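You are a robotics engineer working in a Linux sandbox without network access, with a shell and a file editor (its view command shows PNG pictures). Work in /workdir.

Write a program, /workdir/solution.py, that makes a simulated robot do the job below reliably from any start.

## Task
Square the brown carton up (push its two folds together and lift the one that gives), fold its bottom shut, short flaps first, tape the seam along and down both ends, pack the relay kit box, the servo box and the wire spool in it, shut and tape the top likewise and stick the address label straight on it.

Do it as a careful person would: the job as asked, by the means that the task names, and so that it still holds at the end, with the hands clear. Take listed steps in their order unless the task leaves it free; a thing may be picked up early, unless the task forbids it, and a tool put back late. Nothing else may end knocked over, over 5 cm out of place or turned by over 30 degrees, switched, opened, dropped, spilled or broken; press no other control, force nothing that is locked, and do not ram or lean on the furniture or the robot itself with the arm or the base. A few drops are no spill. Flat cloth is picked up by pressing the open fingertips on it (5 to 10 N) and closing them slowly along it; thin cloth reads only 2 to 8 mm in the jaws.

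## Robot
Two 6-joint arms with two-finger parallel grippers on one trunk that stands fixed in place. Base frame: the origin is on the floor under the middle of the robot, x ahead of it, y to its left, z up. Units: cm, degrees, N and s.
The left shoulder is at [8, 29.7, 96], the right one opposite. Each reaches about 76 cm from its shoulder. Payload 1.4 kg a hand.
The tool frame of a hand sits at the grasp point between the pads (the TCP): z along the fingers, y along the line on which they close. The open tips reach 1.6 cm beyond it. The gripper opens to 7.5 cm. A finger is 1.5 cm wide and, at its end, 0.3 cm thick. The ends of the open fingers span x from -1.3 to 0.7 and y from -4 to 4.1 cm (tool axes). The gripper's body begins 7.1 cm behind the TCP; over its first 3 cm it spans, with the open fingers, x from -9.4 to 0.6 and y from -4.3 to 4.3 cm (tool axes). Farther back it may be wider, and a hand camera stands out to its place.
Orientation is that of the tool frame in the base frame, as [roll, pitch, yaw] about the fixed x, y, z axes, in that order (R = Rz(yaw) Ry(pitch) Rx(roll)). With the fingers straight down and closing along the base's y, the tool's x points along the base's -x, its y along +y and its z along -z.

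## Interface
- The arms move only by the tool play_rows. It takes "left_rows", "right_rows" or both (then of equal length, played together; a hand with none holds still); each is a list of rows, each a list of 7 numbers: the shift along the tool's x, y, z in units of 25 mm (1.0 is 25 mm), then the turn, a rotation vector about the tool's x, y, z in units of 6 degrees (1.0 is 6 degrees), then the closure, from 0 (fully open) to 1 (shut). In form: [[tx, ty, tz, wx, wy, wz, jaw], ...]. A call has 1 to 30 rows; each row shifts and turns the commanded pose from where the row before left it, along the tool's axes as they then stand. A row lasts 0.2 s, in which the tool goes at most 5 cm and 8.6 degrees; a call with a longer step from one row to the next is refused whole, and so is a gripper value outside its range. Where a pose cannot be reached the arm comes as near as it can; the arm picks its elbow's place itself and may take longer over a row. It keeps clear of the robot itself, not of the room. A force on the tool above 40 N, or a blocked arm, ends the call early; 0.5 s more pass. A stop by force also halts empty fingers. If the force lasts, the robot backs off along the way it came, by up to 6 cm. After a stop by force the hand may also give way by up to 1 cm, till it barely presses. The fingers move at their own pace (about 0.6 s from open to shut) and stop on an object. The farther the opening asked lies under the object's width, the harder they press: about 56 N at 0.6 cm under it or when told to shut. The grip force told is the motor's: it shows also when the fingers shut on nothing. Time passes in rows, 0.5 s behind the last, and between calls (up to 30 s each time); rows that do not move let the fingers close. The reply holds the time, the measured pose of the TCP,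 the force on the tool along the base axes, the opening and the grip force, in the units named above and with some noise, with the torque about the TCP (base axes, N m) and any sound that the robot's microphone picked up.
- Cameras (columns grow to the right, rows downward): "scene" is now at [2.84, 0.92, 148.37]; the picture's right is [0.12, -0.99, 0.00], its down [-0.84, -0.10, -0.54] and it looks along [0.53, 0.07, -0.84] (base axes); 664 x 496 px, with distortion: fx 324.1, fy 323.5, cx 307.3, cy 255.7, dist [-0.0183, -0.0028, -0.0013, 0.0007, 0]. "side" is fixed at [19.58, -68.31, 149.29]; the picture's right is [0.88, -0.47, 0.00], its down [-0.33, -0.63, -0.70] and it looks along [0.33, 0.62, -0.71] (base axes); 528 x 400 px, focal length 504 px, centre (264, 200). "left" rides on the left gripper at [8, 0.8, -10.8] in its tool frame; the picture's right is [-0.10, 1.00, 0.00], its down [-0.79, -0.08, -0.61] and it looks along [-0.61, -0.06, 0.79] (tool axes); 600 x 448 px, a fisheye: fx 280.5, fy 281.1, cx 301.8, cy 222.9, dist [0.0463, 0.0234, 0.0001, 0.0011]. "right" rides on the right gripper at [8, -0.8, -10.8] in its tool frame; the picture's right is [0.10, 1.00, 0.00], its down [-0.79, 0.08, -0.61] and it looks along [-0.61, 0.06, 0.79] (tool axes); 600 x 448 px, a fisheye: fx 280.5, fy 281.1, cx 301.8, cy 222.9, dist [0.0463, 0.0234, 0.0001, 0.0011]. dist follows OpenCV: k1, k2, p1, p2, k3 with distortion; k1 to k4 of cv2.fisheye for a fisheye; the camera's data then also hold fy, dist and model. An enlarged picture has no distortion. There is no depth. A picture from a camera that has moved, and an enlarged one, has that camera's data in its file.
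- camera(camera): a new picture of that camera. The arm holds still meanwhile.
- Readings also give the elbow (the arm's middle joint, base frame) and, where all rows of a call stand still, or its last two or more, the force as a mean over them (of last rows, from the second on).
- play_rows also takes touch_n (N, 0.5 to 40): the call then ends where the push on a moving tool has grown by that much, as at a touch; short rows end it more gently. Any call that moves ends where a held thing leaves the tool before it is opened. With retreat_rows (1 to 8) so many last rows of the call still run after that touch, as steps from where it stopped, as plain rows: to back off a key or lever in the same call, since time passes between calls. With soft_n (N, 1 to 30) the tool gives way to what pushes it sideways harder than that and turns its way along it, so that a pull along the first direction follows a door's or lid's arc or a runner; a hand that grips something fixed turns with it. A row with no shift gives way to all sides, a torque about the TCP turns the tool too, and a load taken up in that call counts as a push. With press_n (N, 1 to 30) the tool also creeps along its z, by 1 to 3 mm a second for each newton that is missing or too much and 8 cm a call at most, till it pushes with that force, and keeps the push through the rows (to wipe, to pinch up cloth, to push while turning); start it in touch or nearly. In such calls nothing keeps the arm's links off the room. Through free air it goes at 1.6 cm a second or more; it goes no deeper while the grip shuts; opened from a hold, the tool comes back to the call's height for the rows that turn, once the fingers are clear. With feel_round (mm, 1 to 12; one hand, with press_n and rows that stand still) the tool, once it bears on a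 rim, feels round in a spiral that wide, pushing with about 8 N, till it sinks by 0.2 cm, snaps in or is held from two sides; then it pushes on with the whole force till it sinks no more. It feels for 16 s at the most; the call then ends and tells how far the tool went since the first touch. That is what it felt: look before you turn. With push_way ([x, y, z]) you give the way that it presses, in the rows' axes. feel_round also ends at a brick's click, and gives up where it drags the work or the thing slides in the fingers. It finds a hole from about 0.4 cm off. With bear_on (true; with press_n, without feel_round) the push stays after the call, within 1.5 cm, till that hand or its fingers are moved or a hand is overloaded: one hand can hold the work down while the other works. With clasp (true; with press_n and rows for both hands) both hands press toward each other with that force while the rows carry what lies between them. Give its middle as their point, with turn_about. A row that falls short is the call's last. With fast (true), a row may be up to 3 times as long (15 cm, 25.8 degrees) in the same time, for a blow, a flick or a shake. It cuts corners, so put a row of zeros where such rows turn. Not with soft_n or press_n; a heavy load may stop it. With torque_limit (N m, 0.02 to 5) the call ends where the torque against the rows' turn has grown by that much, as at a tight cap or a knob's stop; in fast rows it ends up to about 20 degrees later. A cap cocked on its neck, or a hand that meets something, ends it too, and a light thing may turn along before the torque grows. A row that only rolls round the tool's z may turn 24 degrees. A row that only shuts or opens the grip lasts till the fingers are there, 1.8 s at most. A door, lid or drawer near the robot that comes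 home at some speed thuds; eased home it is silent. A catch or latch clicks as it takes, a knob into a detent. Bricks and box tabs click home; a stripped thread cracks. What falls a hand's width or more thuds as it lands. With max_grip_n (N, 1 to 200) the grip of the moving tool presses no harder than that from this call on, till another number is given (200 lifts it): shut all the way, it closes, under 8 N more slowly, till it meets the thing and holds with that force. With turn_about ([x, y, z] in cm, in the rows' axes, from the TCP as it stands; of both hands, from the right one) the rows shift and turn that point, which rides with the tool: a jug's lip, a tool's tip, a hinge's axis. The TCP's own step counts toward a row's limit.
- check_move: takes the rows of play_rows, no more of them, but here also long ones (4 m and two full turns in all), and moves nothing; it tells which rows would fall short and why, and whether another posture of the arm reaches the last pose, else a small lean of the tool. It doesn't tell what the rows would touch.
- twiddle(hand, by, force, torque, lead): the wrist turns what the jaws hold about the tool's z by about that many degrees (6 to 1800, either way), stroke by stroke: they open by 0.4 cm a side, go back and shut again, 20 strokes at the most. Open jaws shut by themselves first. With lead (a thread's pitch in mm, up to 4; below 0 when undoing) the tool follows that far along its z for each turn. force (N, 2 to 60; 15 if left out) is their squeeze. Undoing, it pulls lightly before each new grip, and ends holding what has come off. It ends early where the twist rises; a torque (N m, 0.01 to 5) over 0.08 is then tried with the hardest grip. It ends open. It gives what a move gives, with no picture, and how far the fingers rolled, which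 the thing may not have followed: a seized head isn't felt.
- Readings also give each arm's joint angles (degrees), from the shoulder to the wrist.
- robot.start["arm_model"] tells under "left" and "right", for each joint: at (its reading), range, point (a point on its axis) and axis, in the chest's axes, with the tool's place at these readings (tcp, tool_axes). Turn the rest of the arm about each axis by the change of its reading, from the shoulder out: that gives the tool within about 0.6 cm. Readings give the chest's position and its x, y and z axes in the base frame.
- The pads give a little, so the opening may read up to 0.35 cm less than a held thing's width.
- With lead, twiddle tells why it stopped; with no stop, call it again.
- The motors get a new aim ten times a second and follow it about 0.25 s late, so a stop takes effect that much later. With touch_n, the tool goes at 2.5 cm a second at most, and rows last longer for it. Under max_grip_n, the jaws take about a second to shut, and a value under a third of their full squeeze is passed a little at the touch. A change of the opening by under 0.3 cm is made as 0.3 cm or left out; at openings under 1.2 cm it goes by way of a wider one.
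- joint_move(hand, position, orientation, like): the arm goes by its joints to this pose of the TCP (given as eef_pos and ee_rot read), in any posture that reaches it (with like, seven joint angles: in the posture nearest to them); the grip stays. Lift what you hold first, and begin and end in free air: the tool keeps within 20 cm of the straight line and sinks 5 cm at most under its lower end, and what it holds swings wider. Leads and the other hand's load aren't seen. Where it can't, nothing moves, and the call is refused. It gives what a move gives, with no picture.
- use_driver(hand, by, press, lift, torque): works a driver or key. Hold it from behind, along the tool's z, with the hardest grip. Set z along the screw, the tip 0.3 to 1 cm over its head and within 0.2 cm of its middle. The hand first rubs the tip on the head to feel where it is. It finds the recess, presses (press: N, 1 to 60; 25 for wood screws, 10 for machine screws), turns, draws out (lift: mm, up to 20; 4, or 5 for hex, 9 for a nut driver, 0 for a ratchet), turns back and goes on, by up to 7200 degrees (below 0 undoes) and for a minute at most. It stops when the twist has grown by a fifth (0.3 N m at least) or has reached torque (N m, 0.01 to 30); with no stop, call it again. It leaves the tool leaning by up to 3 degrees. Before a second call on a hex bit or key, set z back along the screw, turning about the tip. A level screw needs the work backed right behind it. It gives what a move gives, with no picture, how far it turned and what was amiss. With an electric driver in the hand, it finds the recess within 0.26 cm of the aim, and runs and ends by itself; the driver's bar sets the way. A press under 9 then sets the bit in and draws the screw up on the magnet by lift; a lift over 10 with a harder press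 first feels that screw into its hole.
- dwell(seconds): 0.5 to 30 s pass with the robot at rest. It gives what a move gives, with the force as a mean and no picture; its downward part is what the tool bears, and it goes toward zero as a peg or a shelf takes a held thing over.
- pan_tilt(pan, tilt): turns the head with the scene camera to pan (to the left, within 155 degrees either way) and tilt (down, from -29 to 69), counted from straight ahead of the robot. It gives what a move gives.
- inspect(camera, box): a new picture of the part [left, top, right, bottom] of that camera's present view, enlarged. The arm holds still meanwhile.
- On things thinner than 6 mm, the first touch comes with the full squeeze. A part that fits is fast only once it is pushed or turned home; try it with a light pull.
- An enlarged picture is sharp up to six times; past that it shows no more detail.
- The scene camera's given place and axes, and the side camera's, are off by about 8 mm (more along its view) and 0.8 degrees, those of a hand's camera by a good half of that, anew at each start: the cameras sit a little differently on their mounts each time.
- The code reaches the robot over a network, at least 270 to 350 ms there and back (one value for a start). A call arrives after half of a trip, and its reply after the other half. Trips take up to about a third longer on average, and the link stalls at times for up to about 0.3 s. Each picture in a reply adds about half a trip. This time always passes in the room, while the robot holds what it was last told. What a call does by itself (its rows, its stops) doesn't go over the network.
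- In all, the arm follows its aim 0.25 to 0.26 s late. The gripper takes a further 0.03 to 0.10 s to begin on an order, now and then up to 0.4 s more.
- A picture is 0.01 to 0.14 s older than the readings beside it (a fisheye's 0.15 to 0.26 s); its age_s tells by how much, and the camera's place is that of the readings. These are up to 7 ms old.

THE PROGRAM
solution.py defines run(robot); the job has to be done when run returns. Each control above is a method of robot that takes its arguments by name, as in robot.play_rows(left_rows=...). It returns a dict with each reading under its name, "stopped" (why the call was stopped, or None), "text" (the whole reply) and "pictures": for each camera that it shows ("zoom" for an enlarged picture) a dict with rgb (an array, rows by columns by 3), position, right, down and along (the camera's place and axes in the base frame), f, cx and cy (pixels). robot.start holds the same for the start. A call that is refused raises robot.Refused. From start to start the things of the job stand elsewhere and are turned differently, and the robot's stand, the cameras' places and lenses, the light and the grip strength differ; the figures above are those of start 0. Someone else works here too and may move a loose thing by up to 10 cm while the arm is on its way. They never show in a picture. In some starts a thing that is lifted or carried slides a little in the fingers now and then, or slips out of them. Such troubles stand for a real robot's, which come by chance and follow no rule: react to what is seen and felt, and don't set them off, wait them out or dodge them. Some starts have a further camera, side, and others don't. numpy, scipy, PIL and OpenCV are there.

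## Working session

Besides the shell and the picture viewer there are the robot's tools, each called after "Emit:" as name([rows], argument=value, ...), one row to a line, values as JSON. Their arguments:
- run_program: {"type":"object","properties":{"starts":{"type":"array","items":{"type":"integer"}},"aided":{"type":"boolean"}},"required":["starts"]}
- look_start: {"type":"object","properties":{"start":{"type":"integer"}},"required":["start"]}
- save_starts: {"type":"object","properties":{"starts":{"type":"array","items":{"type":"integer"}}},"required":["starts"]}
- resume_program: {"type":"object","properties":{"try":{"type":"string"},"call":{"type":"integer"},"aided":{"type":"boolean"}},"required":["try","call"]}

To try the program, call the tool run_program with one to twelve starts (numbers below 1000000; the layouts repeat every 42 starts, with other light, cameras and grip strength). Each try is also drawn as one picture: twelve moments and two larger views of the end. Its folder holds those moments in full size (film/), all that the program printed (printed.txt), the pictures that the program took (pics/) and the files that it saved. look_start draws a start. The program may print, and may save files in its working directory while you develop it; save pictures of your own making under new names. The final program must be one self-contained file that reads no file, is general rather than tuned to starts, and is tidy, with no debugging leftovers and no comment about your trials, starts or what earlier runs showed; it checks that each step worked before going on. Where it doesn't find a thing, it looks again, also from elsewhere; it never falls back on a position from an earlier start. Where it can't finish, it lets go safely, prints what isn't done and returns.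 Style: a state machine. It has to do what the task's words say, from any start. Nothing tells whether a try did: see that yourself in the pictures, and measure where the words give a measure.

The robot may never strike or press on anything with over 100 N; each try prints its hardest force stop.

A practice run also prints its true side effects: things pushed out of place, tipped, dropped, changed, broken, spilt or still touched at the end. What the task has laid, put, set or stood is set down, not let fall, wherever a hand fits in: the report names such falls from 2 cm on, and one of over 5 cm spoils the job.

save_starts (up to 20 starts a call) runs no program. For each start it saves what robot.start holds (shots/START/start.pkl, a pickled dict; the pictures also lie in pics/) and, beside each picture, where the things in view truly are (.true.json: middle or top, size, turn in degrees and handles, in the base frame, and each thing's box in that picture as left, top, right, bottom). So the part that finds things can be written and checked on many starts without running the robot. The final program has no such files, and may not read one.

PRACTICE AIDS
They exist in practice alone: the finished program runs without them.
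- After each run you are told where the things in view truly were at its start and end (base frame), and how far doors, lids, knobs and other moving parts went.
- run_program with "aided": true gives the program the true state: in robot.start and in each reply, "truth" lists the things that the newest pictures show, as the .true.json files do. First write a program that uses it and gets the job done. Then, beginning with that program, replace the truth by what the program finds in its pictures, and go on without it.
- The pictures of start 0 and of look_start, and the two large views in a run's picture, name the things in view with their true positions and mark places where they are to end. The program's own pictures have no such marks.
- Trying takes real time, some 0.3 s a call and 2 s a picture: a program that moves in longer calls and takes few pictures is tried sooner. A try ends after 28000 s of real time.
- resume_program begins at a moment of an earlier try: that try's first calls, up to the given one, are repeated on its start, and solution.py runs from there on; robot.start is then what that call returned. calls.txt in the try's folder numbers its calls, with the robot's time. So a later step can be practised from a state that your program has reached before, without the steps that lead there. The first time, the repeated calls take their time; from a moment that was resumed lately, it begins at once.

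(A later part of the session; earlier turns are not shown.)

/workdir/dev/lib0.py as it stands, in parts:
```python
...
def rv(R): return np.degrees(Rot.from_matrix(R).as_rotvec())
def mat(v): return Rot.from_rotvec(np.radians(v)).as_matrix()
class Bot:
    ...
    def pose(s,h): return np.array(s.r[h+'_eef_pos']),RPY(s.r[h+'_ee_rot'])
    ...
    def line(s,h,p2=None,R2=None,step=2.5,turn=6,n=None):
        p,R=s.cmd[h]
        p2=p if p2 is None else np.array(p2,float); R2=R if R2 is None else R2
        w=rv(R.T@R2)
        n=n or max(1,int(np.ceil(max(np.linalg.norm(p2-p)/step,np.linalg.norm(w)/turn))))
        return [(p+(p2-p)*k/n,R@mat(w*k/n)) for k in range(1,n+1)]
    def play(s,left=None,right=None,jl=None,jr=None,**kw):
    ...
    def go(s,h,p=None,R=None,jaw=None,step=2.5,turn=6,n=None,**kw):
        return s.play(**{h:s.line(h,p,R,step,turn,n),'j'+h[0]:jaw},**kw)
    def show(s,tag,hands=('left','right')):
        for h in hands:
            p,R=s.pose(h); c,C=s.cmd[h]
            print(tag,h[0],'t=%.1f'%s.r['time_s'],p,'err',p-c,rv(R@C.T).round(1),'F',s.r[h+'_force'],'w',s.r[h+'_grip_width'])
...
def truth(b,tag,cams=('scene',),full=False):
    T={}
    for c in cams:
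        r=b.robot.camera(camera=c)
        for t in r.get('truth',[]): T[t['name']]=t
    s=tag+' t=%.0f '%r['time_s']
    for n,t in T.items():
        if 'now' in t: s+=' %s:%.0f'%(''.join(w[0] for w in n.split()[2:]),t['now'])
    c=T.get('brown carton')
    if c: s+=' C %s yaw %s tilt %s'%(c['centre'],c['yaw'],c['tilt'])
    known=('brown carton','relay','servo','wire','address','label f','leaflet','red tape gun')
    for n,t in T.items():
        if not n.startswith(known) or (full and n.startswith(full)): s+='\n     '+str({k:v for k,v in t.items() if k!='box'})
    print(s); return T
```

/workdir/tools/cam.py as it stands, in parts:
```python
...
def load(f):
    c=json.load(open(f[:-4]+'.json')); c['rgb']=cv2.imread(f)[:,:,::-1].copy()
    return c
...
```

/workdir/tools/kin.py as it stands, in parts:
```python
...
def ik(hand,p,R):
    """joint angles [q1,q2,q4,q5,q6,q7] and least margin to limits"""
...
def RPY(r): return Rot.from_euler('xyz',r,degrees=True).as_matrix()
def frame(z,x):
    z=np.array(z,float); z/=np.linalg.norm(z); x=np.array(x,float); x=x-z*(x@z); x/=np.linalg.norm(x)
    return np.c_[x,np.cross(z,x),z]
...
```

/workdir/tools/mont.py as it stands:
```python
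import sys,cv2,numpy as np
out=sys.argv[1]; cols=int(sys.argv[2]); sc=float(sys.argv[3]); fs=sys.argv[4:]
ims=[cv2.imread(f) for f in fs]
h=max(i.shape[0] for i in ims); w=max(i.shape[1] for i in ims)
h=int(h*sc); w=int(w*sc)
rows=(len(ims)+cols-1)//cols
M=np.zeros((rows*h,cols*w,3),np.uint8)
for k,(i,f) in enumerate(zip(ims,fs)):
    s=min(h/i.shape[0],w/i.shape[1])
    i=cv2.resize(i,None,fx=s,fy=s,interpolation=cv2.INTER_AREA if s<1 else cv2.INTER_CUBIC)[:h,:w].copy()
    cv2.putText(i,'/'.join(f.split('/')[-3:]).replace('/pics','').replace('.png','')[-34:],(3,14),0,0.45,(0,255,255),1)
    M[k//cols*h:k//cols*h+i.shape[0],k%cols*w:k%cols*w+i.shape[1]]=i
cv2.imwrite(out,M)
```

```bash
cd /workdir && sed -i "s/s=tag+' t=%.0f '%r\['time_s'\]/s=tag+' t=%.0f '%b.r['time_s']/" dev/lib0.py && cat >> dev/lib0.py <<'E'
def ori(d,p,lean,roll):
    c,s=np.cos(np.radians(p)),np.sin(np.radians(p))
    return frame([lean,d*c,-s],[-1,0,0])@mat([0,0,roll])
E
cat > solution.py <<'E'
import sys; sys.path.insert(0,'/workdir/dev')
from lib0 import *
import time
def run(robot):
    b=Bot(robot); t0=time.time()
    robot.pan_tilt(pan=-15,tilt=58)
    Rr=ori(1,65,.6,-30); Rl=ori(-1,55,.7,20)
    W=3.5
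    # tip of the lower finger -> TCP
    tr=-(Rr[:,2]*1.6-Rr[:,1]*(W/2+.15)*np.sign(Rr[2,1])); tl=-Rl[:,2]*1.6
    b.play(b.line('left',[44.5,5,85],Rl),b.line('right',[44.5,-36,85],Rr),1,1-W/7.5)
    b.play(b.line('left',[44.5,3.8,75.5]+tl,step=1.5),b.line('right',[44.5,-35.8,75.5]+tr,step=1.5)); b.show('low')
    for k in range(3):
        b.play(b.line('left',b.cmd['left'][0]-[0,0,.5]),b.line('right',b.cmd['right'][0]-[0,0,.5])); b.show('dn')
    print(time.time()-t0)
    truth(b,'down')
    print(time.time()-t0)
    for k in range(5):
        b.play(b.line('left',b.cmd['left'][0]-[0,.4,0],n=2),b.line('right',b.cmd['right'][0]+[0,.6,0],n=2)); b.show('in')
    truth(b,'in',('scene','side'))
    print(time.time()-t0)
E
```

```text
(no output)
```

Emit:
run_program(starts=[11], aided=true)

```text
start 11: the program ran to its end; ended at 19 s after 14 calls; force stops 2, the hardest at 46 N; side effects: post carton back is still touched; picture: runs/009_start11/film.png
truly, at the start (base frame, cm): brown carton middle [44.5, -8.5, 74.2], turned -90.0 degrees; relay kit box middle [50.6, 24.2, 75.5], turned -28.0 degrees; brown carton inside top [40.0, -8.5, 81.8], turned -90.0 degrees; servo box middle [30.6, 17.1, 75.7], turned 8.0 degrees; wire spool middle [39.3, 26.0, 75.6], turned 77.0 degrees; address label middle [55.5, 12.5, 81.5], turned -90.0 degrees; brown carton left bottom flap middle [36.0, -5.5, 74.8], turned to 0.0 degrees (shut 90.0, open 0.0); brown carton front bottom flap middle [35.6, -8.5, 74.2], turned to 0.0 degrees (shut 90.0, open 0.0); brown carton left wall middle [44.5, -5.5, 74.8], turned to 2.0 degrees (shut 90.0, open 0.0); brown carton back bottom flap middle [35.6, -23.5, 75.1], turned to 0.0 degrees (shut 90.0, open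 0.0); brown carton right bottom flap middle [36.0, -26.5, 74.4], turned to -0.0 degrees (shut 90.0, open 0.0); brown carton back wall middle [44.5, -23.5, 75.1], turned to 178.0 degrees (shut 90.0, open 0.0); brown carton left top flap middle [53.0, -5.5, 74.8], turned to 0.0 degrees (shut 90.0, open 0.0); brown carton right wall middle [44.5, -26.5, 74.4], turned to 2.0 degrees (shut 90.0, open 0.0); brown carton front top flap middle [53.4, -8.5, 74.2], turned to 0.0 degrees (shut 90.0, open 0.0); label feeder middle [58.1, 12.5, 77.7], turned -90.0 degrees
truly, at the end (base frame, cm): brown carton middle [44.7, -6.6, 74.5], turned -90.0 degrees; relay kit box middle [50.6, 24.2, 75.5], turned -28.0 degrees; brown carton inside top [40.3, -6.9, 82.2], turned -90.0 degrees; servo box middle [30.6, 17.1, 75.7], turned 8.0 degrees; wire spool middle [39.3, 26.0, 75.6], turned 77.0 degrees; address label middle [55.5, 12.5, 81.5], turned -90.0 degrees; brown carton right wall middle [44.9, -24.6, 74.2], turned to 2.0 degrees (shut 90.0, open 0.0); brown carton left wall middle [44.7, -3.6, 75.3], turned to 2.0 degrees (shut 90.0, open 0.0); brown carton right bottom flap middle [36.4, -24.7, 74.2], turned to 0.0 degrees (shut 90.0, open 0.0); brown carton back wall middle [44.8, -21.6, 74.9], turned to 178.0 degrees (shut 90.0, open 0.0); brown carton left bottom flap middle [36.2, -3.7, 75.3], turned to 0.0 degrees (shut 90.0, open 0.0); brown carton back bottom flap middle [36.0, -21.7, 74.9], turned to 0.0 degrees (shut 90.0, open 0.0); brown carton left top flap middle [53.2, -3.6, 75.3], turned to 0.0 degrees (shut 90.0, open 0.0); brown carton right top flap middle [53.4, -24.6, 74.2], turned to 0.0 degrees (shut 90.0, open 0.0); red tape gun middle [45.9, -45.1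, 76.9], turned 2.0 degrees; brown carton front bottom flap middle [35.8, -6.7, 74.5], turned to -0.0 degrees (shut 90.0, open 0.0)
truly, parts that move: brown carton left bottom flap turns from 90 (shut) to 0 (open) degrees: 0 at the start, 0 to 0 on the way, 0 at the end; brown carton front bottom flap turns from 90 (shut) to 0 (open) degrees: 0 at the start, 0 to 0 on the way, -0 at the end; brown carton left wall turns from 90 (shut) to 0 (open) degrees: 2 at the start, 2 to 2 on the way, 2 at the end; brown carton back bottom flap turns from 90 (shut) to 0 (open) degrees: 0 at the start, 0 to 0 on the way, 0 at the end; brown carton right bottom flap turns from 90 (shut) to 0 (open) degrees: -0 at the start, -0 to -0 on the way, 0 at the end; brown carton back wall turns from 90 (shut) to 0 (open) degrees: 178 at the start, 178 to 178 on the way, 178 at the end; brown carton left top flap turns from 90 (shut) to 0 (open) degrees: 0 at the start, 0 to 0 on the way, 0 at the end; brown carton right wall turns from 90 (shut) to 0 (open) degrees: 2 at the start, 2 to 2 on the way, 2 at the end
low l t=7.1 [43.27  4.7  76.47] err [-0.31  0.15 -0.1 ] [ 0.7  1.  -0.4] F [0.8, 0.9, 4.0] w 0.0
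low r t=7.1 [ 42.5  -34.61  76.93] err [-0.36  0.07 -0.07] [0.1 0.8 0.4] F [-0.8, -1.1, 2.5] w 3.5
dn l t=8.2 [43.34  4.59 76.23] err [-0.24  0.04  0.16] [ 0.4  0.4 -0.4] F [-1.6, 2.9, 9.1] w 0.0
dn r t=8.2 [ 42.66 -34.66  76.48] err [-0.2   0.02 -0.02] [-0.   0.3  0.3] F [-0.4, -0.4, 3.5] w 3.5
dn l t=9.2 [43.35  4.6  76.05] err [-0.23  0.05  0.48] [-0.1  0.6 -0.5] F [-12.2, 13.2, 25.5] w 0.0
dn r t=9.2 [ 42.69 -34.69  76.13] err [-0.17 -0.01  0.13] [0.  0.2 0.3] F [-0.7, -0.5, 6.3] w 3.5
STOP stopped in row 1 (left hand): the force on the tool passed its limit at 46 N (the readings are from after the stop); the commanded pose is now the measured one
dn l t=10.5 [43.31  4.34 76.26] err [0. 0. 0.] [0. 0. 0.] F [-1.0, 0.7, 5.1] w 0.0
dn r t=10.5 [ 42.97 -34.5   76.18] err [0. 0. 0.] [0. 0. 0.] F [4.0, -2.6, -2.0] w 3.5
7.6213178634643555
down t=10  rw:2 lw:2 rbf:0 bw:178 lbf:0 bbf:0 rtf:0 ltf:0 fbf:-0 C [44.6, -8.3, 74.5] yaw -89.0 tilt 2
9.330703258514404
in l t=12.3 [43.3   4.24 76.25] err [-0.01  0.3  -0.01] [ 0.2  0.  -0. ] F [-9.4, 10.2, 12.5] w 0.0
in r t=12.3 [ 43.01 -34.21  76.18] err [ 0.04 -0.31  0.  ] [-0.7  0.2  0.3] F [3.3, -3.8, 1.6] w 3.5
in l t=13.6 [43.28  4.13 76.17] err [-0.03  0.59 -0.09] [0.8 0.2 0.1] F [-13.5, 16.3, 21.7] w 0.0
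in r t=13.6 [ 43.   -33.6   76.18] err [ 0.03 -0.3   0.  ] [-0.9 -0.1  0.3] F [3.5, -3.9, -0.5] w 3.5
in l t=14.9 [43.22  4.03 76.15] err [-0.09  0.89 -0.11] [1.6 0.4 0.3] F [-16.4, 20.1, 27.7] w 0.0
in r t=14.9 [ 43.03 -33.02  76.19] err [ 0.06 -0.32  0.01] [-0.9 -0.1  0.3] F [2.8, -3.8, 0.8] w 3.5
STOP stopped in row 2 (left hand): the force on the tool passed its limit at 44 N (the readings are from after the stop); the commanded pose is now the measured one
in l t=16.3 [43.28  4.11 76.27] err [0. 0. 0.] [0. 0. 0.] F [-2.4, 3.5, 10.0] w 0.0
in r t=16.3 [ 43.09 -32.74  76.23] err [0. 0. 0.] [0. 0. 0.] F [-3.0, 2.0, 1.4] w 3.5
in l t=17.5 [43.26  4.03 76.26] err [-0.02  0.32 -0.01] [0.2 0.  0.1] F [-9.1, 11.3, 14.6] w 0.0
in r t=17.5 [ 43.12 -32.32  76.24] err [ 0.03 -0.18  0.01] [-0.1 -0.   0.6] F [3.2, -2.3, -0.3] w 3.5
in t=18  rw:2 lw:2 rbf:0 bw:178 lbf:0 bbf:0 ltf:0 rtf:0 fbf:-0 btf:0 C [44.7, -6.6, 74.5] yaw -90.0 tilt 2
17.79906463623047
```

```bash
cd /workdir && python3 tools/mont.py view/m.png 3 1 $(ls runs/009_start11/pics/*.png | grep -v /000_)
```

```text
(no output)
```

View /workdir/view/m.png

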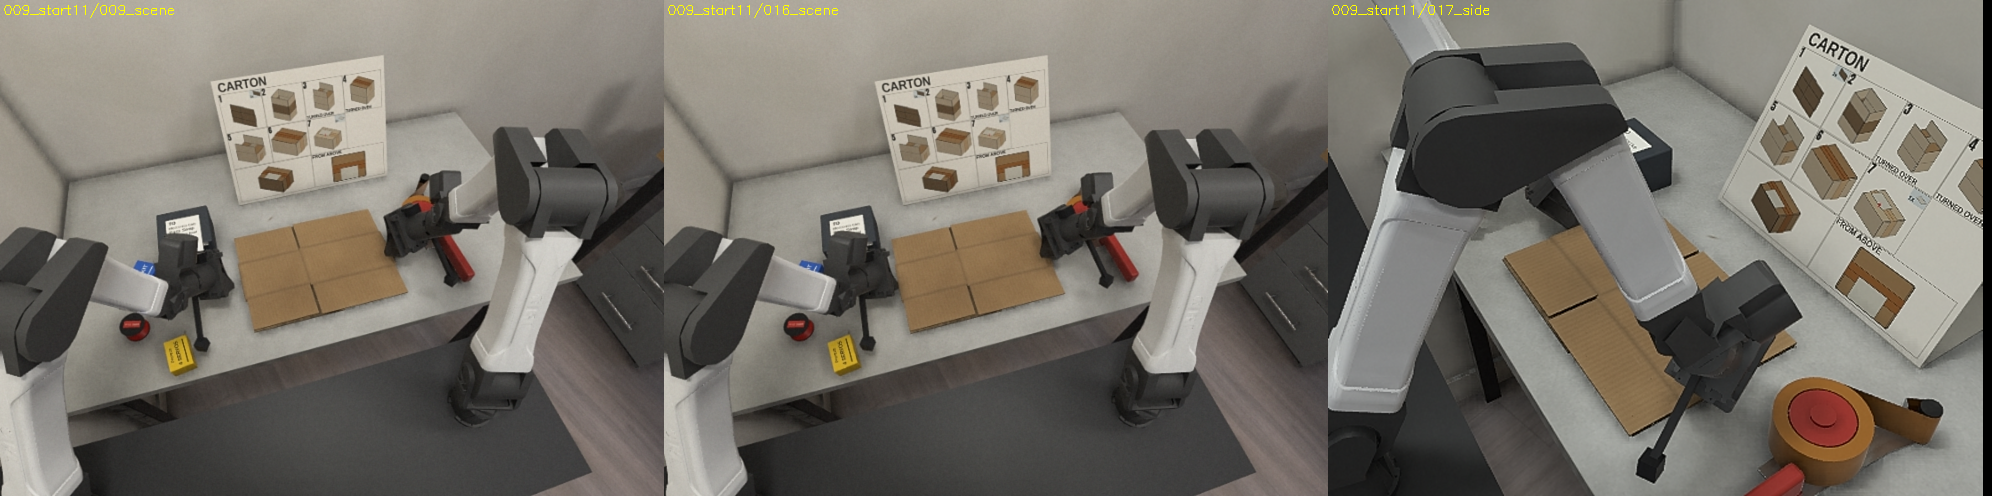

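```bash
cd /workdir && cat >> dev/lib0.py <<'E'
def rel(b,h,d,**kw): return b.go(h,b.cmd[h][0]+np.array(d,float),**kw)
def both(b,dl,dr,n=2,**kw):
    return b.play(b.line('left',b.cmd['left'][0]+dl,n=n),b.line('right',b.cmd['right'][0]+dr,n=n),**kw)
E
cat > solution.py <<'E'
import sys; sys.path.insert(0,'/workdir/dev')
from lib0 import *
import time
def run(robot):
    b=Bot(robot); t0=time.time()
    robot.pan_tilt(pan=-15,tilt=58)
    Rr=ori(1,65,.6,-30); Rl=ori(-1,55,.7,20)
    tr=-Rr[:,2]*1.6; tl=-Rl[:,2]*1.6
    b.play(b.line('left',[44.5,5,85],Rl,4,8),b.line('right',[44.5,-36,85],Rr,4,8),1,1)
    b.play(b.line('left',[44.5,4,77]+tl,step=1.5),b.line('right',[44.5,-36,77]+tr,step=1.5)); b.show('low')
    for h in ('left','right'):
        rel(b,h,[0,0,-3.5],step=.25,touch_n=6); b.show('touch',[h])
        rel(b,h,[0,0,.3]); b.show('up',[h])
    for k in range(7):
        both(b,[0,-.5,0],[0,.5,0]); b.show('in')
    truth(b,'in',('scene','side'))
E
```

```text
(no output)
```

Emit:
run_program(starts=[11], aided=true)

```text
start 11: the program ran to its end; ended at 25 s after 16 calls; force stops 0; side effects: post carton right is still touched; post carton left is still touched; picture: runs/010_start11/film.png
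truly, at the start (base frame, cm): brown carton middle [44.5, -8.5, 74.2], turned -90.0 degrees; relay kit box middle [50.6, 24.2, 75.5], turned -28.0 degrees; brown carton inside top [40.0, -8.5, 81.8], turned -90.0 degrees; servo box middle [30.6, 17.1, 75.7], turned 8.0 degrees; wire spool middle [39.3, 26.0, 75.6], turned 77.0 degrees; address label middle [55.5, 12.5, 81.5], turned -90.0 degrees; brown carton left bottom flap middle [36.0, -5.5, 74.8], turned to 0.0 degrees (shut 90.0, open 0.0); brown carton front bottom flap middle [35.6, -8.5, 74.2], turned to 0.0 degrees (shut 90.0, open 0.0); brown carton left wall middle [44.5, -5.5, 74.8], turned to 2.0 degrees (shut 90.0, open 0.0); brown carton back bottom flap middle [35.6, -23.5, 75.1], turned to 0.0 degrees (shut 90.0, open 0.0); brown carton right bottom flap middle [36.0, -26.5, 74.4], turned to -0.0 degrees (shut 90.0, open 0.0); brown carton back wall middle [44.5, -23.5, 75.1], turned to 178.0 degrees (shut 90.0, open 0.0); brown carton left top flap middle [53.0, -5.5, 74.8], turned to 0.0 degrees (shut 90.0, open 0.0); brown carton right wall middle [44.5, -26.5, 74.4], turned to 2.0 degrees (shut 90.0, open 0.0); brown carton front top flap middle [53.4, -8.5, 74.2], turned to 0.0 degrees (shut 90.0, open 0.0); label feeder middle [58.1, 12.5, 77.7], turned -90.0 degrees
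truly, at the end (base frame, cm): brown carton middle [44.5, -8.1, 74.2], turned -90.0 degrees; relay kit box middle [50.6, 24.2, 75.5], turned -28.0 degrees; brown carton inside top [40.0, -8.1, 81.8], turned -90.0 degrees; servo box middle [30.6, 17.1, 75.7], turned 8.0 degrees; wire spool middle [39.3, 26.0, 75.6], turned 77.0 degrees; address label middle [55.5, 12.5, 81.5], turned -90.0 degrees; brown carton left wall middle [44.4, -5.1, 74.8], turned to 2.0 degrees (shut 90.0, open 0.0); brown carton right wall middle [44.5, -26.1, 74.4], turned to 2.0 degrees (shut 90.0, open 0.0); brown carton right bottom flap middle [36.0, -26.2, 74.4], turned to -0.0 degrees (shut 90.0, open 0.0); brown carton back wall middle [44.5, -23.1, 75.1], turned to 178.0 degrees (shut 90.0, open 0.0); red tape gun middle [45.9, -45.1, 76.9], turned 2.0 degrees; brown carton left bottom flap middle [36.0, -5.2, 74.8], turned to 0.0 degrees (shut 90.0, open 0.0); brown carton left top flap middle [52.9, -5.1, 74.8], turned to 0.0 degrees (shut 90.0, open 0.0); brown carton right top flap middle [53.0, -26.1, 74.4], turned to -0.0 degrees (shut 90.0, open 0.0); brown carton back bottom flap middle [35.6, -23.2, 75.1], turned to 0.0 degrees (shut 90.0, open 0.0); brown carton front bottom flap middle [35.6, -8.2, 74.2], turned to 0.0 degrees (shut 90.0, open 0.0)
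truly, parts that move: brown carton left bottom flap turns from 90 (shut) to 0 (open) degrees: 0 at the start, 0 to 0 on the way, 0 at the end; brown carton front bottom flap turns from 90 (shut) to 0 (open) degrees: 0 at the start, 0 to 0 on the way, 0 at the end; brown carton left wall turns from 90 (shut) to 0 (open) degrees: 2 at the start, 2 to 2 on the way, 2 at the end; brown carton back bottom flap turns from 90 (shut) to 0 (open) degrees: 0 at the start, 0 to 0 on the way, 0 at the end; brown carton right bottom flap turns from 90 (shut) to 0 (open) degrees: -0 at the start, -0 to -0 on the way, -0 at the end; brown carton back wall turns from 90 (shut) to 0 (open) degrees: 178 at the start, 178 to 178 on the way, 178 at the end; brown carton left top flap turns from 90 (shut) to 0 (open) degrees: 0 at the start, 0 to 0 on the way, 0 at the end; brown carton right wall turns from 90 (shut) to 0 (open) degrees: 2 at the start, 2 to 2 on the way, 2 at the end
low l t=6.1 [43.29  4.92 77.95] err [-0.29  0.17 -0.12] [ 0.8  0.5 -0.3] F [1.1, 0.7, 4.0] w 0.0
low r t=6.1 [ 43.32 -36.5   78.3 ] err [-0.36  0.08  0.06] [-0.   1.2 -0.6] F [-0.1, 0.7, 2.5] w 0.0
STOP stopped in row 9 (left hand): the force on the tool changed by as much as was asked; the commanded pose now lies on the row's line, as far along as the tool got
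touch l t=8.8 [43.37  4.83 76.29] err [0. 0. 0.] [0. 0. 0.] F [-4.8, 4.2, 3.8] w 0.0
up l t=9.9 [43.36  4.74 76.37] err [-0.01 -0.09 -0.22] [ 0.1 -0.1  0.1] F [2.7, 0.9, -2.1] w 0.0
STOP stopped in row 14 (right hand): the force on the tool changed by as much as was asked; the commanded pose now lies on the row's line, as far along as the tool got
touch r t=13.6 [ 43.39 -36.42  75.77] err [0. 0. 0.] [0. 0. 0.] F [-3.8, 2.1, 1.3] w 0.0
up r t=14.7 [ 43.43 -36.4   75.87] err [ 0.04  0.02 -0.2 ] [-0.1 -0.1 -0. ] F [4.2, -2.7, -4.5] w 0.0
in l t=15.9 [43.31  4.31 76.47] err [-0.06 -0.02 -0.12] [ 0.  -0.3 -0.4] F [-3.7, 3.0, 2.4] w 0.0
in r t=15.9 [ 43.26 -35.96  75.82] err [-0.13 -0.04 -0.25] [-0.2  0.1  0.4] F [4.3, -2.7, -3.4] w 0.0
in l t=17.3 [43.48  3.72 76.6 ] err [ 0.11 -0.11  0.01] [-0.2 -0.7 -0.7] F [-5.1, 3.1, 2.9] w 0.0
in r t=17.3 [ 43.33 -35.49  75.85] err [-0.06 -0.07 -0.22] [-0.2  0.   0.5] F [3.5, -2.3, -2.4] w 0.0
in l t=18.6 [43.48  3.21 76.62] err [ 0.11 -0.12  0.03] [-0.3 -0.7 -0.7] F [-3.4, 2.6, 3.2] w 0.0
in r t=18.6 [ 43.24 -35.    75.84] err [-0.15 -0.08 -0.23] [-0.4  0.2  0.5] F [5.7, -2.7, -3.9] w 0.0
in l t=19.9 [43.5   2.64 76.58] err [ 0.13 -0.19 -0.01] [-0.3 -0.8 -0.7] F [-4.5, 3.3, 3.0] w 0.0
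in r t=19.9 [ 43.34 -34.54  75.83] err [-0.05 -0.12 -0.24] [-0.6  0.   0.4] F [3.7, -2.4, -2.5] w 0.0
in l t=21.2 [43.49  2.41 76.47] err [ 0.12  0.08 -0.12] [ 0.2 -0.8 -0.3] F [-4.2, 4.6, 3.0] w 0.0
in r t=21.2 [ 43.37 -34.41  75.8 ] err [-0.02 -0.49 -0.27] [-1.7 -0.1 -0. ] F [3.4, -5.4, -0.3] w 0.0
in l t=22.6 [43.62  2.3  76.33] err [ 0.25  0.47 -0.26] [ 1.3 -0.9  0.3] F [-5.3, 7.4, 6.6] w 0.0
in r t=22.6 [ 43.38 -34.35  75.77] err [-0.01 -0.93 -0.3 ] [-2.5 -0.  -0.3] F [1.2, -6.9, 0.3] w 0.0
in l t=23.9 [43.61  2.19 76.28] err [ 0.24  0.86 -0.31] [ 2.1 -0.7  0.5] F [-8.4, 13.2, 14.3] w 0.0
in r t=23.9 [ 43.39 -34.25  75.72] err [ 0.   -1.33 -0.35] [-3.4  0.1 -0.7] F [0.2, -8.6, 4.2] w 0.0
in t=24  lw:2 rw:2 rbf:-0 bw:178 lbf:0 ltf:0 rtf:-0 bbf:0 fbf:0 ftf:0 C [44.5, -8.1, 74.2] yaw -90.0 tilt 0
```

```bash
cd /workdir && mkdir -p dev/state && cat >> dev/lib0.py <<'E'
def key(r): return '/workdir/dev/state/%.1f_%.2f_%.2f_%.2f_%.2f.pkl'%(r['time_s'],*r['left_eef_pos'][:2],*r['right_eef_pos'][:2])
_init,_play=Bot.__init__,Bot.play
def init(s,robot):
    _init(s,robot); s.mem={}
    if os.path.exists(key(s.r)): s.cmd,s.jaw,s.mem=pickle.load(open(key(s.r),'rb'))
    elif s.r['time_s']>0: print('NO SAVED STATE')
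def play(s,*a,**k):
    r=_play(s,*a,**k); pickle.dump((s.cmd,s.jaw,s.mem),open(key(r),'wb')); return r
Bot.__init__=init; Bot.play=play
E
cat > solution.py <<'E'
import sys; sys.path.insert(0,'/workdir/dev')
from lib0 import *
import time
def run(robot):
    b=Bot(robot); t0=time.time()
    Rr=ori(1,65,.6,-30); Rl=ori(-1,55,.7,20)
    b.cmd['left']=(np.array([43.37,1.33,76.59]),Rl); b.cmd['right']=(np.array([43.39,-32.92,76.07]),Rr)
    for k in range(5):
        both(b,[0,-.2,0],[0,.4,.5]); b.show('in')
        truth(b,'in')
    truth(b,'in',('side',))
E
cat runs/010_start11/calls.txt | tail -4
```

```text
13 22.6 s play_rows
14 23.9 s play_rows
15 24.3 s camera
16 24.8 s camera
```

Emit:
resume_program(try="010_start11", call=14, aided=true)

```text
start 11: the program ran to its end; ended at 34 s after 11 calls; force stops 0; side effects: post carton right is still touched; post carton back is still touched; post carton left is still touched; picture: runs/011_start11/film.png
truly, at the start (base frame, cm): brown carton middle [44.5, -8.5, 74.2], turned -90.0 degrees; relay kit box middle [50.6, 24.2, 75.5], turned -28.0 degrees; brown carton inside top [40.0, -8.5, 81.8], turned -90.0 degrees; servo box middle [30.6, 17.1, 75.7], turned 8.0 degrees; wire spool middle [39.3, 26.0, 75.6], turned 77.0 degrees; address label middle [55.5, 12.5, 81.5], turned -90.0 degrees; brown carton left bottom flap middle [36.0, -5.5, 74.8], turned to 0.0 degrees (shut 90.0, open 0.0); brown carton front bottom flap middle [35.6, -8.5, 74.2], turned to 0.0 degrees (shut 90.0, open 0.0); brown carton left wall middle [44.5, -5.5, 74.8], turned to 2.0 degrees (shut 90.0, open 0.0); brown carton back bottom flap middle [35.6, -23.5, 75.1], turned to 0.0 degrees (shut 90.0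, open 0.0); brown carton right bottom flap middle [36.0, -26.5, 74.4], turned to -0.0 degrees (shut 90.0, open 0.0); brown carton back wall middle [44.5, -23.5, 75.1], turned to 178.0 degrees (shut 90.0, open 0.0); brown carton left top flap middle [53.0, -5.5, 74.8], turned to 0.0 degrees (shut 90.0, open 0.0); brown carton right wall middle [44.5, -26.5, 74.4], turned to 2.0 degrees (shut 90.0, open 0.0); brown carton front top flap middle [53.4, -8.5, 74.2], turned to 0.0 degrees (shut 90.0, open 0.0); label feeder middle [58.1, 12.5, 77.7], turned -90.0 degrees
truly, at the end (base frame, cm): brown carton middle [44.8, -8.1, 74.9], turned -88.0 degrees; relay kit box middle [50.6, 24.2, 75.5], turned -28.0 degrees; brown carton inside top [40.3, -7.8, 82.6], turned -88.0 degrees; servo box middle [30.6, 17.1, 75.7], turned 8.0 degrees; wire spool middle [39.3, 26.0, 75.6], turned 77.0 degrees; address label middle [55.5, 12.5, 81.5], turned -90.0 degrees; brown carton left wall middle [44.7, -5.1, 75.3], turned to 2.0 degrees (shut 90.0, open 0.0); brown carton right wall middle [45.5, -26.1, 76.4], turned to 2.0 degrees (shut 90.0, open 0.0); brown carton right bottom flap middle [37.0, -26.4, 76.4], turned to -0.0 degrees (shut 90.0, open 0.0); brown carton back wall middle [45.4, -23.0, 76.8], turned to 178.0 degrees (shut 90.0, open 0.0); red tape gun middle [45.9, -45.1, 76.9], turned 2.0 degrees; brown carton left bottom flap middle [36.2, -5.4, 75.3], turned to 0.0 degrees (shut 90.0, open 0.0); brown carton left top flap middle [53.2, -4.8, 75.3], turned to 0.0 degrees (shut 90.0, open 0.0); brown carton right top flap middle [54.0, -25.7, 76.4], turned to -0.0 degrees (shut 90.0, open 0.0); brown carton back bottom flap middle [36.5, -23.3, 76.8], turned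 to 0.0 degrees (shut 90.0, open 0.0); brown carton front bottom flap middle [35.9, -8.5, 74.9], turned to 0.0 degrees (shut 90.0, open 0.0)
truly, parts that move: brown carton left bottom flap turns from 90 (shut) to 0 (open) degrees: 0 at the start, 0 to 0 on the way, 0 at the end; brown carton front bottom flap turns from 90 (shut) to 0 (open) degrees: 0 at the start, 0 to 0 on the way, 0 at the end; brown carton left wall turns from 90 (shut) to 0 (open) degrees: 2 at the start, 2 to 2 on the way, 2 at the end; brown carton back bottom flap turns from 90 (shut) to 0 (open) degrees: 0 at the start, 0 to 0 on the way, 0 at the end; brown carton right bottom flap turns from 90 (shut) to 0 (open) degrees: -0 at the start, -0 to -0 on the way, -0 at the end; brown carton back wall turns from 90 (shut) to 0 (open) degrees: 178 at the start, 178 to 178 on the way, 178 at the end; brown carton left top flap turns from 90 (shut) to 0 (open) degrees: 0 at the start, 0 to 0 on the way, 0 at the end; brown carton right wall turns from 90 (shut) to 0 (open) degrees: 2 at the start, 2 to 2 on the way, 2 at the end
NO SAVED STATE
in l t=25.2 [43.6   2.15 76.24] err [ 0.23  1.02 -0.35] [ 2.8 -0.3  0.3] F [-11.9, 16.7, 18.5] w 0.0
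in r t=25.2 [ 43.67 -34.18  76.08] err [ 0.28 -1.66 -0.49] [-4.1  0.3 -1.4] F [4.3, -7.7, -4.0] w 0.0
in t=25  lw:2 rw:2 rbf:-0 bw:178 lbf:0 ltf:0 rtf:-0 bbf:0 fbf:0 C [44.5, -8.1, 74.3] yaw -89.0 tilt 0
in l t=27.1 [43.58  2.1  76.21] err [ 0.21  1.17 -0.38] [ 3.2 -0.3  0.4] F [-11.2, 16.9, 20.0] w 0.0
in r t=27.1 [ 43.97 -34.12  76.63] err [ 0.58 -2.   -0.44] [-5.1 -0.3 -1.6] F [3.3, -8.4, -4.5] w 0.0
in t=27  lw:2 rw:2 rbf:-0 bw:178 lbf:0 ltf:0 rtf:-0 bbf:0 fbf:0 C [44.6, -8.1, 74.4] yaw -89.0 tilt 1
in l t=28.9 [43.58  2.06 76.17] err [ 0.21  1.33 -0.42] [ 3.7 -0.1  0.6] F [-14.0, 20.1, 24.8] w 0.0
in r t=28.9 [ 44.28 -34.01  77.22] err [ 0.89 -2.29 -0.35] [-6.1 -0.9 -2. ] F [4.0, -9.6, -3.9] w 0.0
in t=29  lw:2 rw:2 rbf:-0 bw:178 lbf:0 ltf:0 rtf:-0 bbf:0 fbf:0 C [44.7, -8.1, 74.6] yaw -88.0 tilt 2
in l t=30.7 [43.57  2.03 76.13] err [ 0.2   1.5  -0.46] [ 4.2 -0.2  0.8] F [-15.9, 21.9, 28.2] w 0.0
in r t=30.7 [ 44.47 -33.93  77.82] err [ 1.08 -2.61 -0.25] [-6.7 -1.4 -2.3] F [4.6, -10.1, -5.1] w 0.0
in t=31  lw:2 rw:2 rbf:-0 bw:178 lbf:0 ltf:0 rtf:-0 bbf:0 fbf:0 C [44.8, -8.1, 74.8] yaw -88.0 tilt 3
in l t=32.5 [43.58  2.01 76.13] err [ 0.21  1.68 -0.46] [ 4.5 -0.   0.9] F [-15.8, 21.2, 28.8] w 0.0
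in r t=32.5 [ 44.56 -33.82  78.25] err [ 1.17 -2.9  -0.32] [-7.4 -1.5 -2.6] F [4.3, -12.8, -3.0] w 0.0
in t=32  lw:2 rw:2 rbf:-0 bw:178 lbf:0 ltf:0 rtf:-0 bbf:0 fbf:0 C [44.8, -8.1, 74.9] yaw -88.0 tilt 4
in t=32  lw:2 rw:2 rbf:-0 bw:178 lbf:0 ltf:0 rtf:-0 bbf:0 fbf:0 C [44.8, -8.1, 74.9] yaw -88.0 tilt 4
```

```bash
cd /workdir && cat >> tools/kin.py <<'E'
def chain(hand,q):
    """joint points, axes, TCP, tool axes"""
    sg=1 if hand=='left' else -1; q=np.radians(q); Z=np.array([0,0,1.])
    yaw=-sg*q[0]; er=np.array([np.cos(yaw),np.sin(yaw),0]); et=np.cross(Z,er)
    base=np.array([6,30*sg,96.]); sh=base+2*er; el=sh+26.4*(np.sin(q[1])*er+np.cos(q[1])*Z)
    a=q[1]+q[2]; w5=el+24.5*(np.sin(a)*er+np.cos(a)*Z)+6*(-np.cos(a)*er+np.sin(a)*Z)
    pit=a+q[3]-np.pi/2; u=np.cos(pit)*er-np.sin(pit)*Z; up=np.sin(pit)*er+np.cos(pit)*Z
    w6=w5+7.4*u; side=sg*(q[4]-np.pi/2); z=np.cos(side)*u+np.sin(side)*et; roll=-sg*q[5]
    x=-np.cos(roll)*up+np.sin(roll)*np.cross(z,-up)
    return np.array([base,sh,el,w5,w6,w6]),np.array([-sg*Z,et,et,et,sg*up,-sg*z]),w6+16.63*z+4.4*x,np.c_[x,np.cross(z,x),z]
def jac(hand,q):
    P,A,p,R=chain(hand,q); return np.vstack([np.cross(A,p-P).T/100,A.T])
E
cat >> dev/lib0.py <<'E'
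from kin import chain,jac
def play2(s,*a,**k):
    r=play(s,*a,**k)
    with open('log.pkl','ab') as f: pickle.dump((dict(s.cmd),{k:v for k,v in r.items() if k not in('pictures','text','truth')}),f)
    return r
Bot.play=play2
def qof(r,h): return np.array(r[h+'_joint angles'])[[0,1,3,4,5,6]]
E
cat > solution.py <<'E'
import sys; sys.path.insert(0,'/workdir/dev')
from lib0 import *
import time
def run(robot):
    b=Bot(robot); t0=time.time()
    Rr=ori(1,65,.6,-30); Rl=ori(-1,55,.7,20)
    b.cmd['left']=(np.array([43.37,2.33,76.59]),Rl); b.cmd['right']=(np.array([43.39,-33.92,76.07]),Rr)
    tgt={'left':(76.55,Rl),'right':(75.95,Rr)}
    for k in range(14):
        P={}
        for h,d in (('left',-1),('right',1)):
            p,R=b.pose(h); c,C=b.cmd[h]
            c=c+[.6*(43.4-p[0]),d*.45,.7*(tgt[h][0]-p[2])]; C=mat(.7*rv(tgt[h][1]@R.T))@C
            P[h]=b.line(h,c,C,n=2)
        b.play(P['left'],P['right']); b.show('in')
        if b.r['stopped'] or b.pose('left')[0][1]-b.pose('right')[0][1]<35.3: break
    truth(b,'in',('scene','side'))
E
```

```text
(no output)
```

Emit:
resume_program(try="010_start11", call=12, aided=true)

```text
start 11: the program ran to its end; ended at 34 s after 11 calls; force stops 1, the hardest at 40 N; side effects: post carton right is still touched; post carton back is still touched; post carton left is still touched; picture: runs/012_start11/film.png
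truly, at the start (base frame, cm): brown carton middle [44.5, -8.5, 74.2], turned -90.0 degrees; relay kit box middle [50.6, 24.2, 75.5], turned -28.0 degrees; brown carton inside top [40.0, -8.5, 81.8], turned -90.0 degrees; servo box middle [30.6, 17.1, 75.7], turned 8.0 degrees; wire spool middle [39.3, 26.0, 75.6], turned 77.0 degrees; address label middle [55.5, 12.5, 81.5], turned -90.0 degrees; brown carton left bottom flap middle [36.0, -5.5, 74.8], turned to 0.0 degrees (shut 90.0, open 0.0); brown carton front bottom flap middle [35.6, -8.5, 74.2], turned to 0.0 degrees (shut 90.0, open 0.0); brown carton left wall middle [44.5, -5.5, 74.8], turned to 2.0 degrees (shut 90.0, open 0.0); brown carton back bottom flap middle [35.6, -23.5, 75.1], turned to 0.0 degrees (shut 90.0, open 0.0); brown carton right bottom flap middle [36.0, -26.5, 74.4], turned to -0.0 degrees (shut 90.0, open 0.0); brown carton back wall middle [44.5, -23.5, 75.1], turned to 178.0 degrees (shut 90.0, open 0.0); brown carton left top flap middle [53.0, -5.5, 74.8], turned to 0.0 degrees (shut 90.0, open 0.0); brown carton right wall middle [44.5, -26.5, 74.4], turned to 2.0 degrees (shut 90.0, open 0.0); brown carton front top flap middle [53.4, -8.5, 74.2], turned to 0.0 degrees (shut 90.0, open 0.0); label feeder middle [58.1, 12.5, 77.7], turned -90.0 degrees
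truly, at the end (base frame, cm): brown carton middle [44.4, -8.6, 74.2], turned -88.0 degrees; relay kit box middle [50.6, 24.2, 75.5], turned -28.0 degrees; brown carton inside top [40.0, -8.7, 81.8], turned -88.0 degrees; servo box middle [30.6, 17.1, 75.7], turned 8.0 degrees; wire spool middle [39.3, 26.0, 75.6], turned 77.0 degrees; address label middle [55.5, 12.5, 81.5], turned -90.0 degrees; brown carton right wall middle [45.0, -26.6, 74.4], turned to 2.0 degrees (shut 90.0, open 0.0); brown carton left wall middle [44.3, -5.6, 74.8], turned to 2.0 degrees (shut 90.0, open 0.0); red tape gun middle [45.9, -45.1, 76.9], turned 2.0 degrees; brown carton right bottom flap middle [36.5, -26.9, 74.4], turned to -0.0 degrees (shut 90.0, open 0.0); brown carton back wall middle [44.9, -23.6, 75.1], turned to 178.0 degrees (shut 90.0, open 0.0); brown carton left bottom flap middle [35.8, -5.9, 74.8], turned to 0.0 degrees (shut 90.0, open 0.0); brown carton left top flap middle [52.8, -5.3, 74.8], turned to 0.0 degrees (shut 90.0, open 0.0); brown carton right top flap middle [53.5, -26.3, 74.4], turned to -0.0 degrees (shut 90.0, open 0.0); brown carton back bottom flap middle [36.0, -23.9, 75.1], turned to 0.0 degrees (shut 90.0, open 0.0); brown carton front bottom flap middle [35.5, -8.9, 74.2], turned to 0.0 degrees (shut 90.0, open 0.0)
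truly, parts that move: brown carton left bottom flap turns from 90 (shut) to 0 (open) degrees: 0 at the start, 0 to 0 on the way, 0 at the end; brown carton front bottom flap turns from 90 (shut) to 0 (open) degrees: 0 at the start, 0 to 0 on the way, 0 at the end; brown carton left wall turns from 90 (shut) to 0 (open) degrees: 2 at the start, 2 to 2.4 on the way, 2 at the end; brown carton back bottom flap turns from 90 (shut) to 0 (open) degrees: 0 at the start, 0 to 0 on the way, 0 at the end; brown carton right bottom flap turns from 90 (shut) to 0 (open) degrees: -0 at the start, -0 to -0 on the way, -0 at the end; brown carton back wall turns from 90 (shut) to 0 (open) degrees: 178 at the start, 177.6 to 178 on the way, 178 at the end; brown carton left top flap turns from 90 (shut) to 0 (open) degrees: 0 at the start, 0 to 0 on the way, 0 at the end; brown carton right wall turns from 90 (shut) to 0 (open) degrees: 2 at the start, 2 to 2.4 on the way, 2 at the end
NO SAVED STATE
in l t=22.7 [43.51  2.31 76.35] err [ 0.2   0.43 -0.3 ] [ 1.6 -0.4 -0.5] F [-4.8, 6.2, 4.8] w 0.0
in r t=22.7 [ 43.34 -34.38  75.81] err [-0.08 -0.91 -0.36] [-2.3  1.  -1.1] F [1.3, -5.1, -0.4] w 0.0
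in l t=24.0 [43.5   2.22 76.34] err [ 0.26  0.79 -0.45] [ 2.4 -0.5  0. ] F [-2.8, 8.2, 7.0] w 0.0
in r t=24.0 [ 43.61 -34.34  75.86] err [ 0.15 -1.32 -0.41] [-3.3  0.7 -1.5] F [0.5, -4.7, 0.1] w 0.0
in l t=25.2 [43.49  2.17 76.31] err [ 0.31  1.19 -0.62] [ 3.3 -0.5  0.6] F [-8.1, 13.7, 10.6] w 0.0
in r t=25.2 [ 43.69 -34.32  75.85] err [ 0.36 -1.75 -0.48] [-4.4  0.2 -1.9] F [0.7, -3.9, -1.2] w 0.0
in l t=26.6 [43.48  2.11 76.3 ] err [ 0.35  1.58 -0.8 ] [ 4.4 -0.3  1.1] F [-8.0, 14.6, 13.9] w 0.0
in r t=26.6 [ 43.68 -34.26  75.9 ] err [ 0.52 -2.14 -0.5 ] [-5.4 -0.2 -2.3] F [4.6, -8.2, -5.7] w 0.0
in l t=27.8 [43.45  2.06 76.28] err [ 0.37  1.98 -1.  ] [ 5.4 -0.1  1.7] F [-8.9, 18.0, 16.4] w 0.0
in r t=27.8 [ 43.74 -34.17  75.9 ] err [ 0.75 -2.5  -0.53] [-6.5 -0.7 -2.5] F [3.0, -10.2, -3.4] w 0.0
in l t=29.1 [43.41  2.   76.27] err [ 0.36  2.37 -1.19] [ 6.5 -0.1  2.4] F [-5.5, 17.5, 20.2] w 0.0
in r t=29.1 [ 43.8  -34.09  75.9 ] err [ 1.02 -2.87 -0.57] [-7.8 -1.2 -2.8] F [1.7, -12.3, -4.0] w 0.0
in l t=30.4 [43.45  1.97 76.27] err [ 0.4   2.79 -1.39] [7.6 0.2 3.1] F [-15.7, 22.7, 23.2] w 0.0
in r t=30.4 [ 43.79 -34.08  75.88] err [ 1.25 -3.31 -0.62] [-9.  -1.5 -3. ] F [-2.4, -9.3, -0.4] w 0.0
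in l t=31.6 [43.39  1.91 76.21] err [ 0.37  3.18 -1.65] [8.7 0.5 3.6] F [-10.2, 23.5, 27.8] w 0.0
in r t=31.6 [ 43.73 -34.01  75.87] err [ 1.42 -3.69 -0.68] [-10.   -2.   -3.2] F [2.0, -13.7, -1.3] w 0.0
STOP stopped in row 2 (left hand): the force on the tool passed its limit at 40 N (the readings are from after the stop); the commanded pose is now the measured one
in l t=32.9 [43.47  1.89 76.42] err [0. 0. 0.] [0. 0. 0.] F [-3.7, 2.0, 3.0] w 0.0
in r t=32.9 [ 44.01 -34.81  75.84] err [0. 0. 0.] [0. 0. 0.] F [1.8, -2.9, -1.1] w 0.0
in t=33  rw:2 lw:2 rbf:-0 bw:178 lbf:0 ltf:0 rtf:-0 bbf:0 fbf:0 ftf:0 C [44.4, -8.6, 74.2] yaw -88.0 tilt 0
```

```bash
cd /workdir && cat > /tmp/a.py <<'E'
import sys; sys.path.insert(0,'/workdir/dev')
from lib0 import *
L=[]
with open('runs/012_start11/log.pkl','rb') as f:
    while True:
        try: L.append(pickle.load(f))
        except EOFError: break
for h in ('left','right'):
  for cmd,r in L[:-1]:
    qc,_=ik(h,*cmd[h]); q,_=ik(h,r[h+'_eef_pos'],RPY(r[h+'_ee_rot']))
    tau=jac(h,q).T@np.r_[r[h+'_force'],r[h+'_torque']]
    print(h[0],'dq',q-qc,'tau',tau,'T',r[h+'_torque'])
  print(q,qof(r,h),chain(h,q)[2],r[h+'_eef_pos'])
E
python3 /tmp/a.py
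```

```text
l dq [-0.26  0.3  -0.35  0.65  0.51 -1.65] tau [-0.88 -0.71  1.6   0.68  0.1  -0.21] T [0.01, -0.04, -0.12]
l dq [-0.38  0.25 -0.25  1.04  1.27 -1.9 ] tau [-2.24 -1.77  0.78  0.28  0.57 -0.25] T [0.04, -0.01, -0.06]
l dq [-0.52  0.19 -0.1   1.45  2.06 -2.21] tau [-2.88 -1.85  2.84  1.24  0.75 -0.38] T [0.17, -0.02, 0.0]
l dq [-0.59  0.08 -0.24  2.53  2.98 -2.57] tau [-3.25 -3.19  2.12  0.91  0.81 -0.34] T [0.17, 0.03, 0.01]
l dq [-0.69 -0.05 -0.2   3.4   3.85 -2.75] tau [-4.23 -3.8   2.46  1.03  1.09 -0.47] T [0.19, 0.0, -0.02]
l dq [-0.68 -0.23 -0.05  4.14  4.92 -2.98] tau [-4.99 -5.81  0.44  0.18  1.32 -0.41] T [0.34, 0.26, -0.02]
l dq [-0.83 -0.4  -0.12  5.29  5.76 -3.22] tau [-4.26 -5.05  4.05  1.81  1.05 -0.44] T [0.4, 0.06, 0.16]
l dq [-0.88 -0.53 -0.    6.17  6.61 -3.51] tau [-6.01 -7.65  1.35  0.6   1.55 -0.45] T [0.48, 0.31, 0.09]
[ 33.44  38.32 122.62 -27.47  86.98  26.49] [ 33.4  38.3 122.6 -27.4  87.   26.5] [43.39  1.91 76.21] [43.39, 1.91, 76.21]
r dq [-0.27  0.38 -0.6   0.85  2.57 -0.44] tau [-1.82 -0.31 -0.95 -0.48  0.75 -0.2 ] T [0.07, 0.06, 0.03]
r dq [-0.38  0.5  -0.74  0.36  3.49 -0.65] tau [-1.78 -0.32 -0.69 -0.32  0.78 -0.15] T [-0.01, 0.07, -0.03]
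r dq [-0.5   0.57 -0.72 -0.32  4.52 -0.88] tau [-1.48  0.15 -0.4  -0.22  0.76 -0.15] T [-0.06, 0.08, -0.04]
r dq [-0.65  0.5  -0.65 -0.85  5.38 -1.12] tau [-2.91  0.7  -1.56 -1.02  1.53 -0.42] T [0.0, 0.0, -0.02]
r dq [-0.72  0.51 -0.65 -1.47  6.27 -1.41] tau [-3.73  0.12 -1.59 -0.94  1.73 -0.44] T [0.04, 0.01, -0.01]
r dq [-0.67  0.49 -0.73 -1.98  7.45 -1.71] tau [-4.6   0.44 -1.18 -0.77  2.11 -0.51] T [0.04, -0.04, -0.02]
r dq [-0.84  0.55 -1.   -2.11  8.4  -2.14] tau [-3.76  0.02 -0.04 -0.09  1.72 -0.31] T [-0.15, -0.08, -0.15]
r dq [-0.99  0.52 -1.   -2.5   9.25 -2.56] tau [-5.15 -0.61 -2.01 -1.09  2.21 -0.51] T [0.05, 0.0, -0.06]
[-14.63  30.44 128.41  -7.23  62.61 -30.8 ] [-14.6  30.4 128.4  -7.2  62.7 -30.8] [ 43.73 -34.01  75.87] [43.73, -34.01, 75.87]
```

```bash
cd /workdir && cat >> dev/lib0.py <<'E'
KP=np.array([280,280,280,13.5,13.5,13.5])
def ff(h,p,R,f,at=(0,0,1.6)):
    q,_=ik(h,p,R); w=np.r_[f,np.cross(R@np.array(at)/100,f)]
    return chain(h,q+np.degrees(jac(h,q).T@w/KP))[2:]
def dq(b,h): return ik(h,*b.cmd[h])[0]-ik(h,*b.pose(h))[0]
E
cat > solution.py <<'E'
import sys; sys.path.insert(0,'/workdir/dev')
from lib0 import *
import time
def run(robot):
    b=Bot(robot); t0=time.time()
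    Rr=ori(1,65,.6,-30); Rl=ori(-1,55,.7,20)
    b.cmd['left']=(np.array([43.37,2.33,76.59]),Rl); b.cmd['right']=(np.array([43.39,-33.92,76.07]),Rr)
    tgt={'left':(np.array([43.4,2.4,76.75]),Rl),'right':(np.array([43.4,-34.3,76.35]),Rr)}
    b.play(b.line('left',tgt['left'][0]+[0,.6,0],Rl,n=3),b.line('right',tgt['right'][0]-[0,.6,0],Rr,n=3)); b.show('set')
    for k,F in enumerate((4,8,12,15,18,21,24,27,30)):
        P={}
        for h,d in (('left',-1),('right',1)):
            p,R=tgt[h]
            if k: p[2]+=.5*({'left':76.75,'right':76.35}[h]-b.pose(h)[0][2])
            P[h]=b.line(h,*ff(h,p,R,[0,d*F,0]),n=3)
        b.play(P['left'],P['right'])
        print(F,*[(b.pose(h)[0],dq(b,h)[3:],b.r[h+'_force']) for h in tgt])
        if b.r['stopped'] or b.pose('left')[0][1]-b.pose('right')[0][1]<35.0: break
    truth(b,'in',('scene','side'))
E
```

```text
(no output)
```

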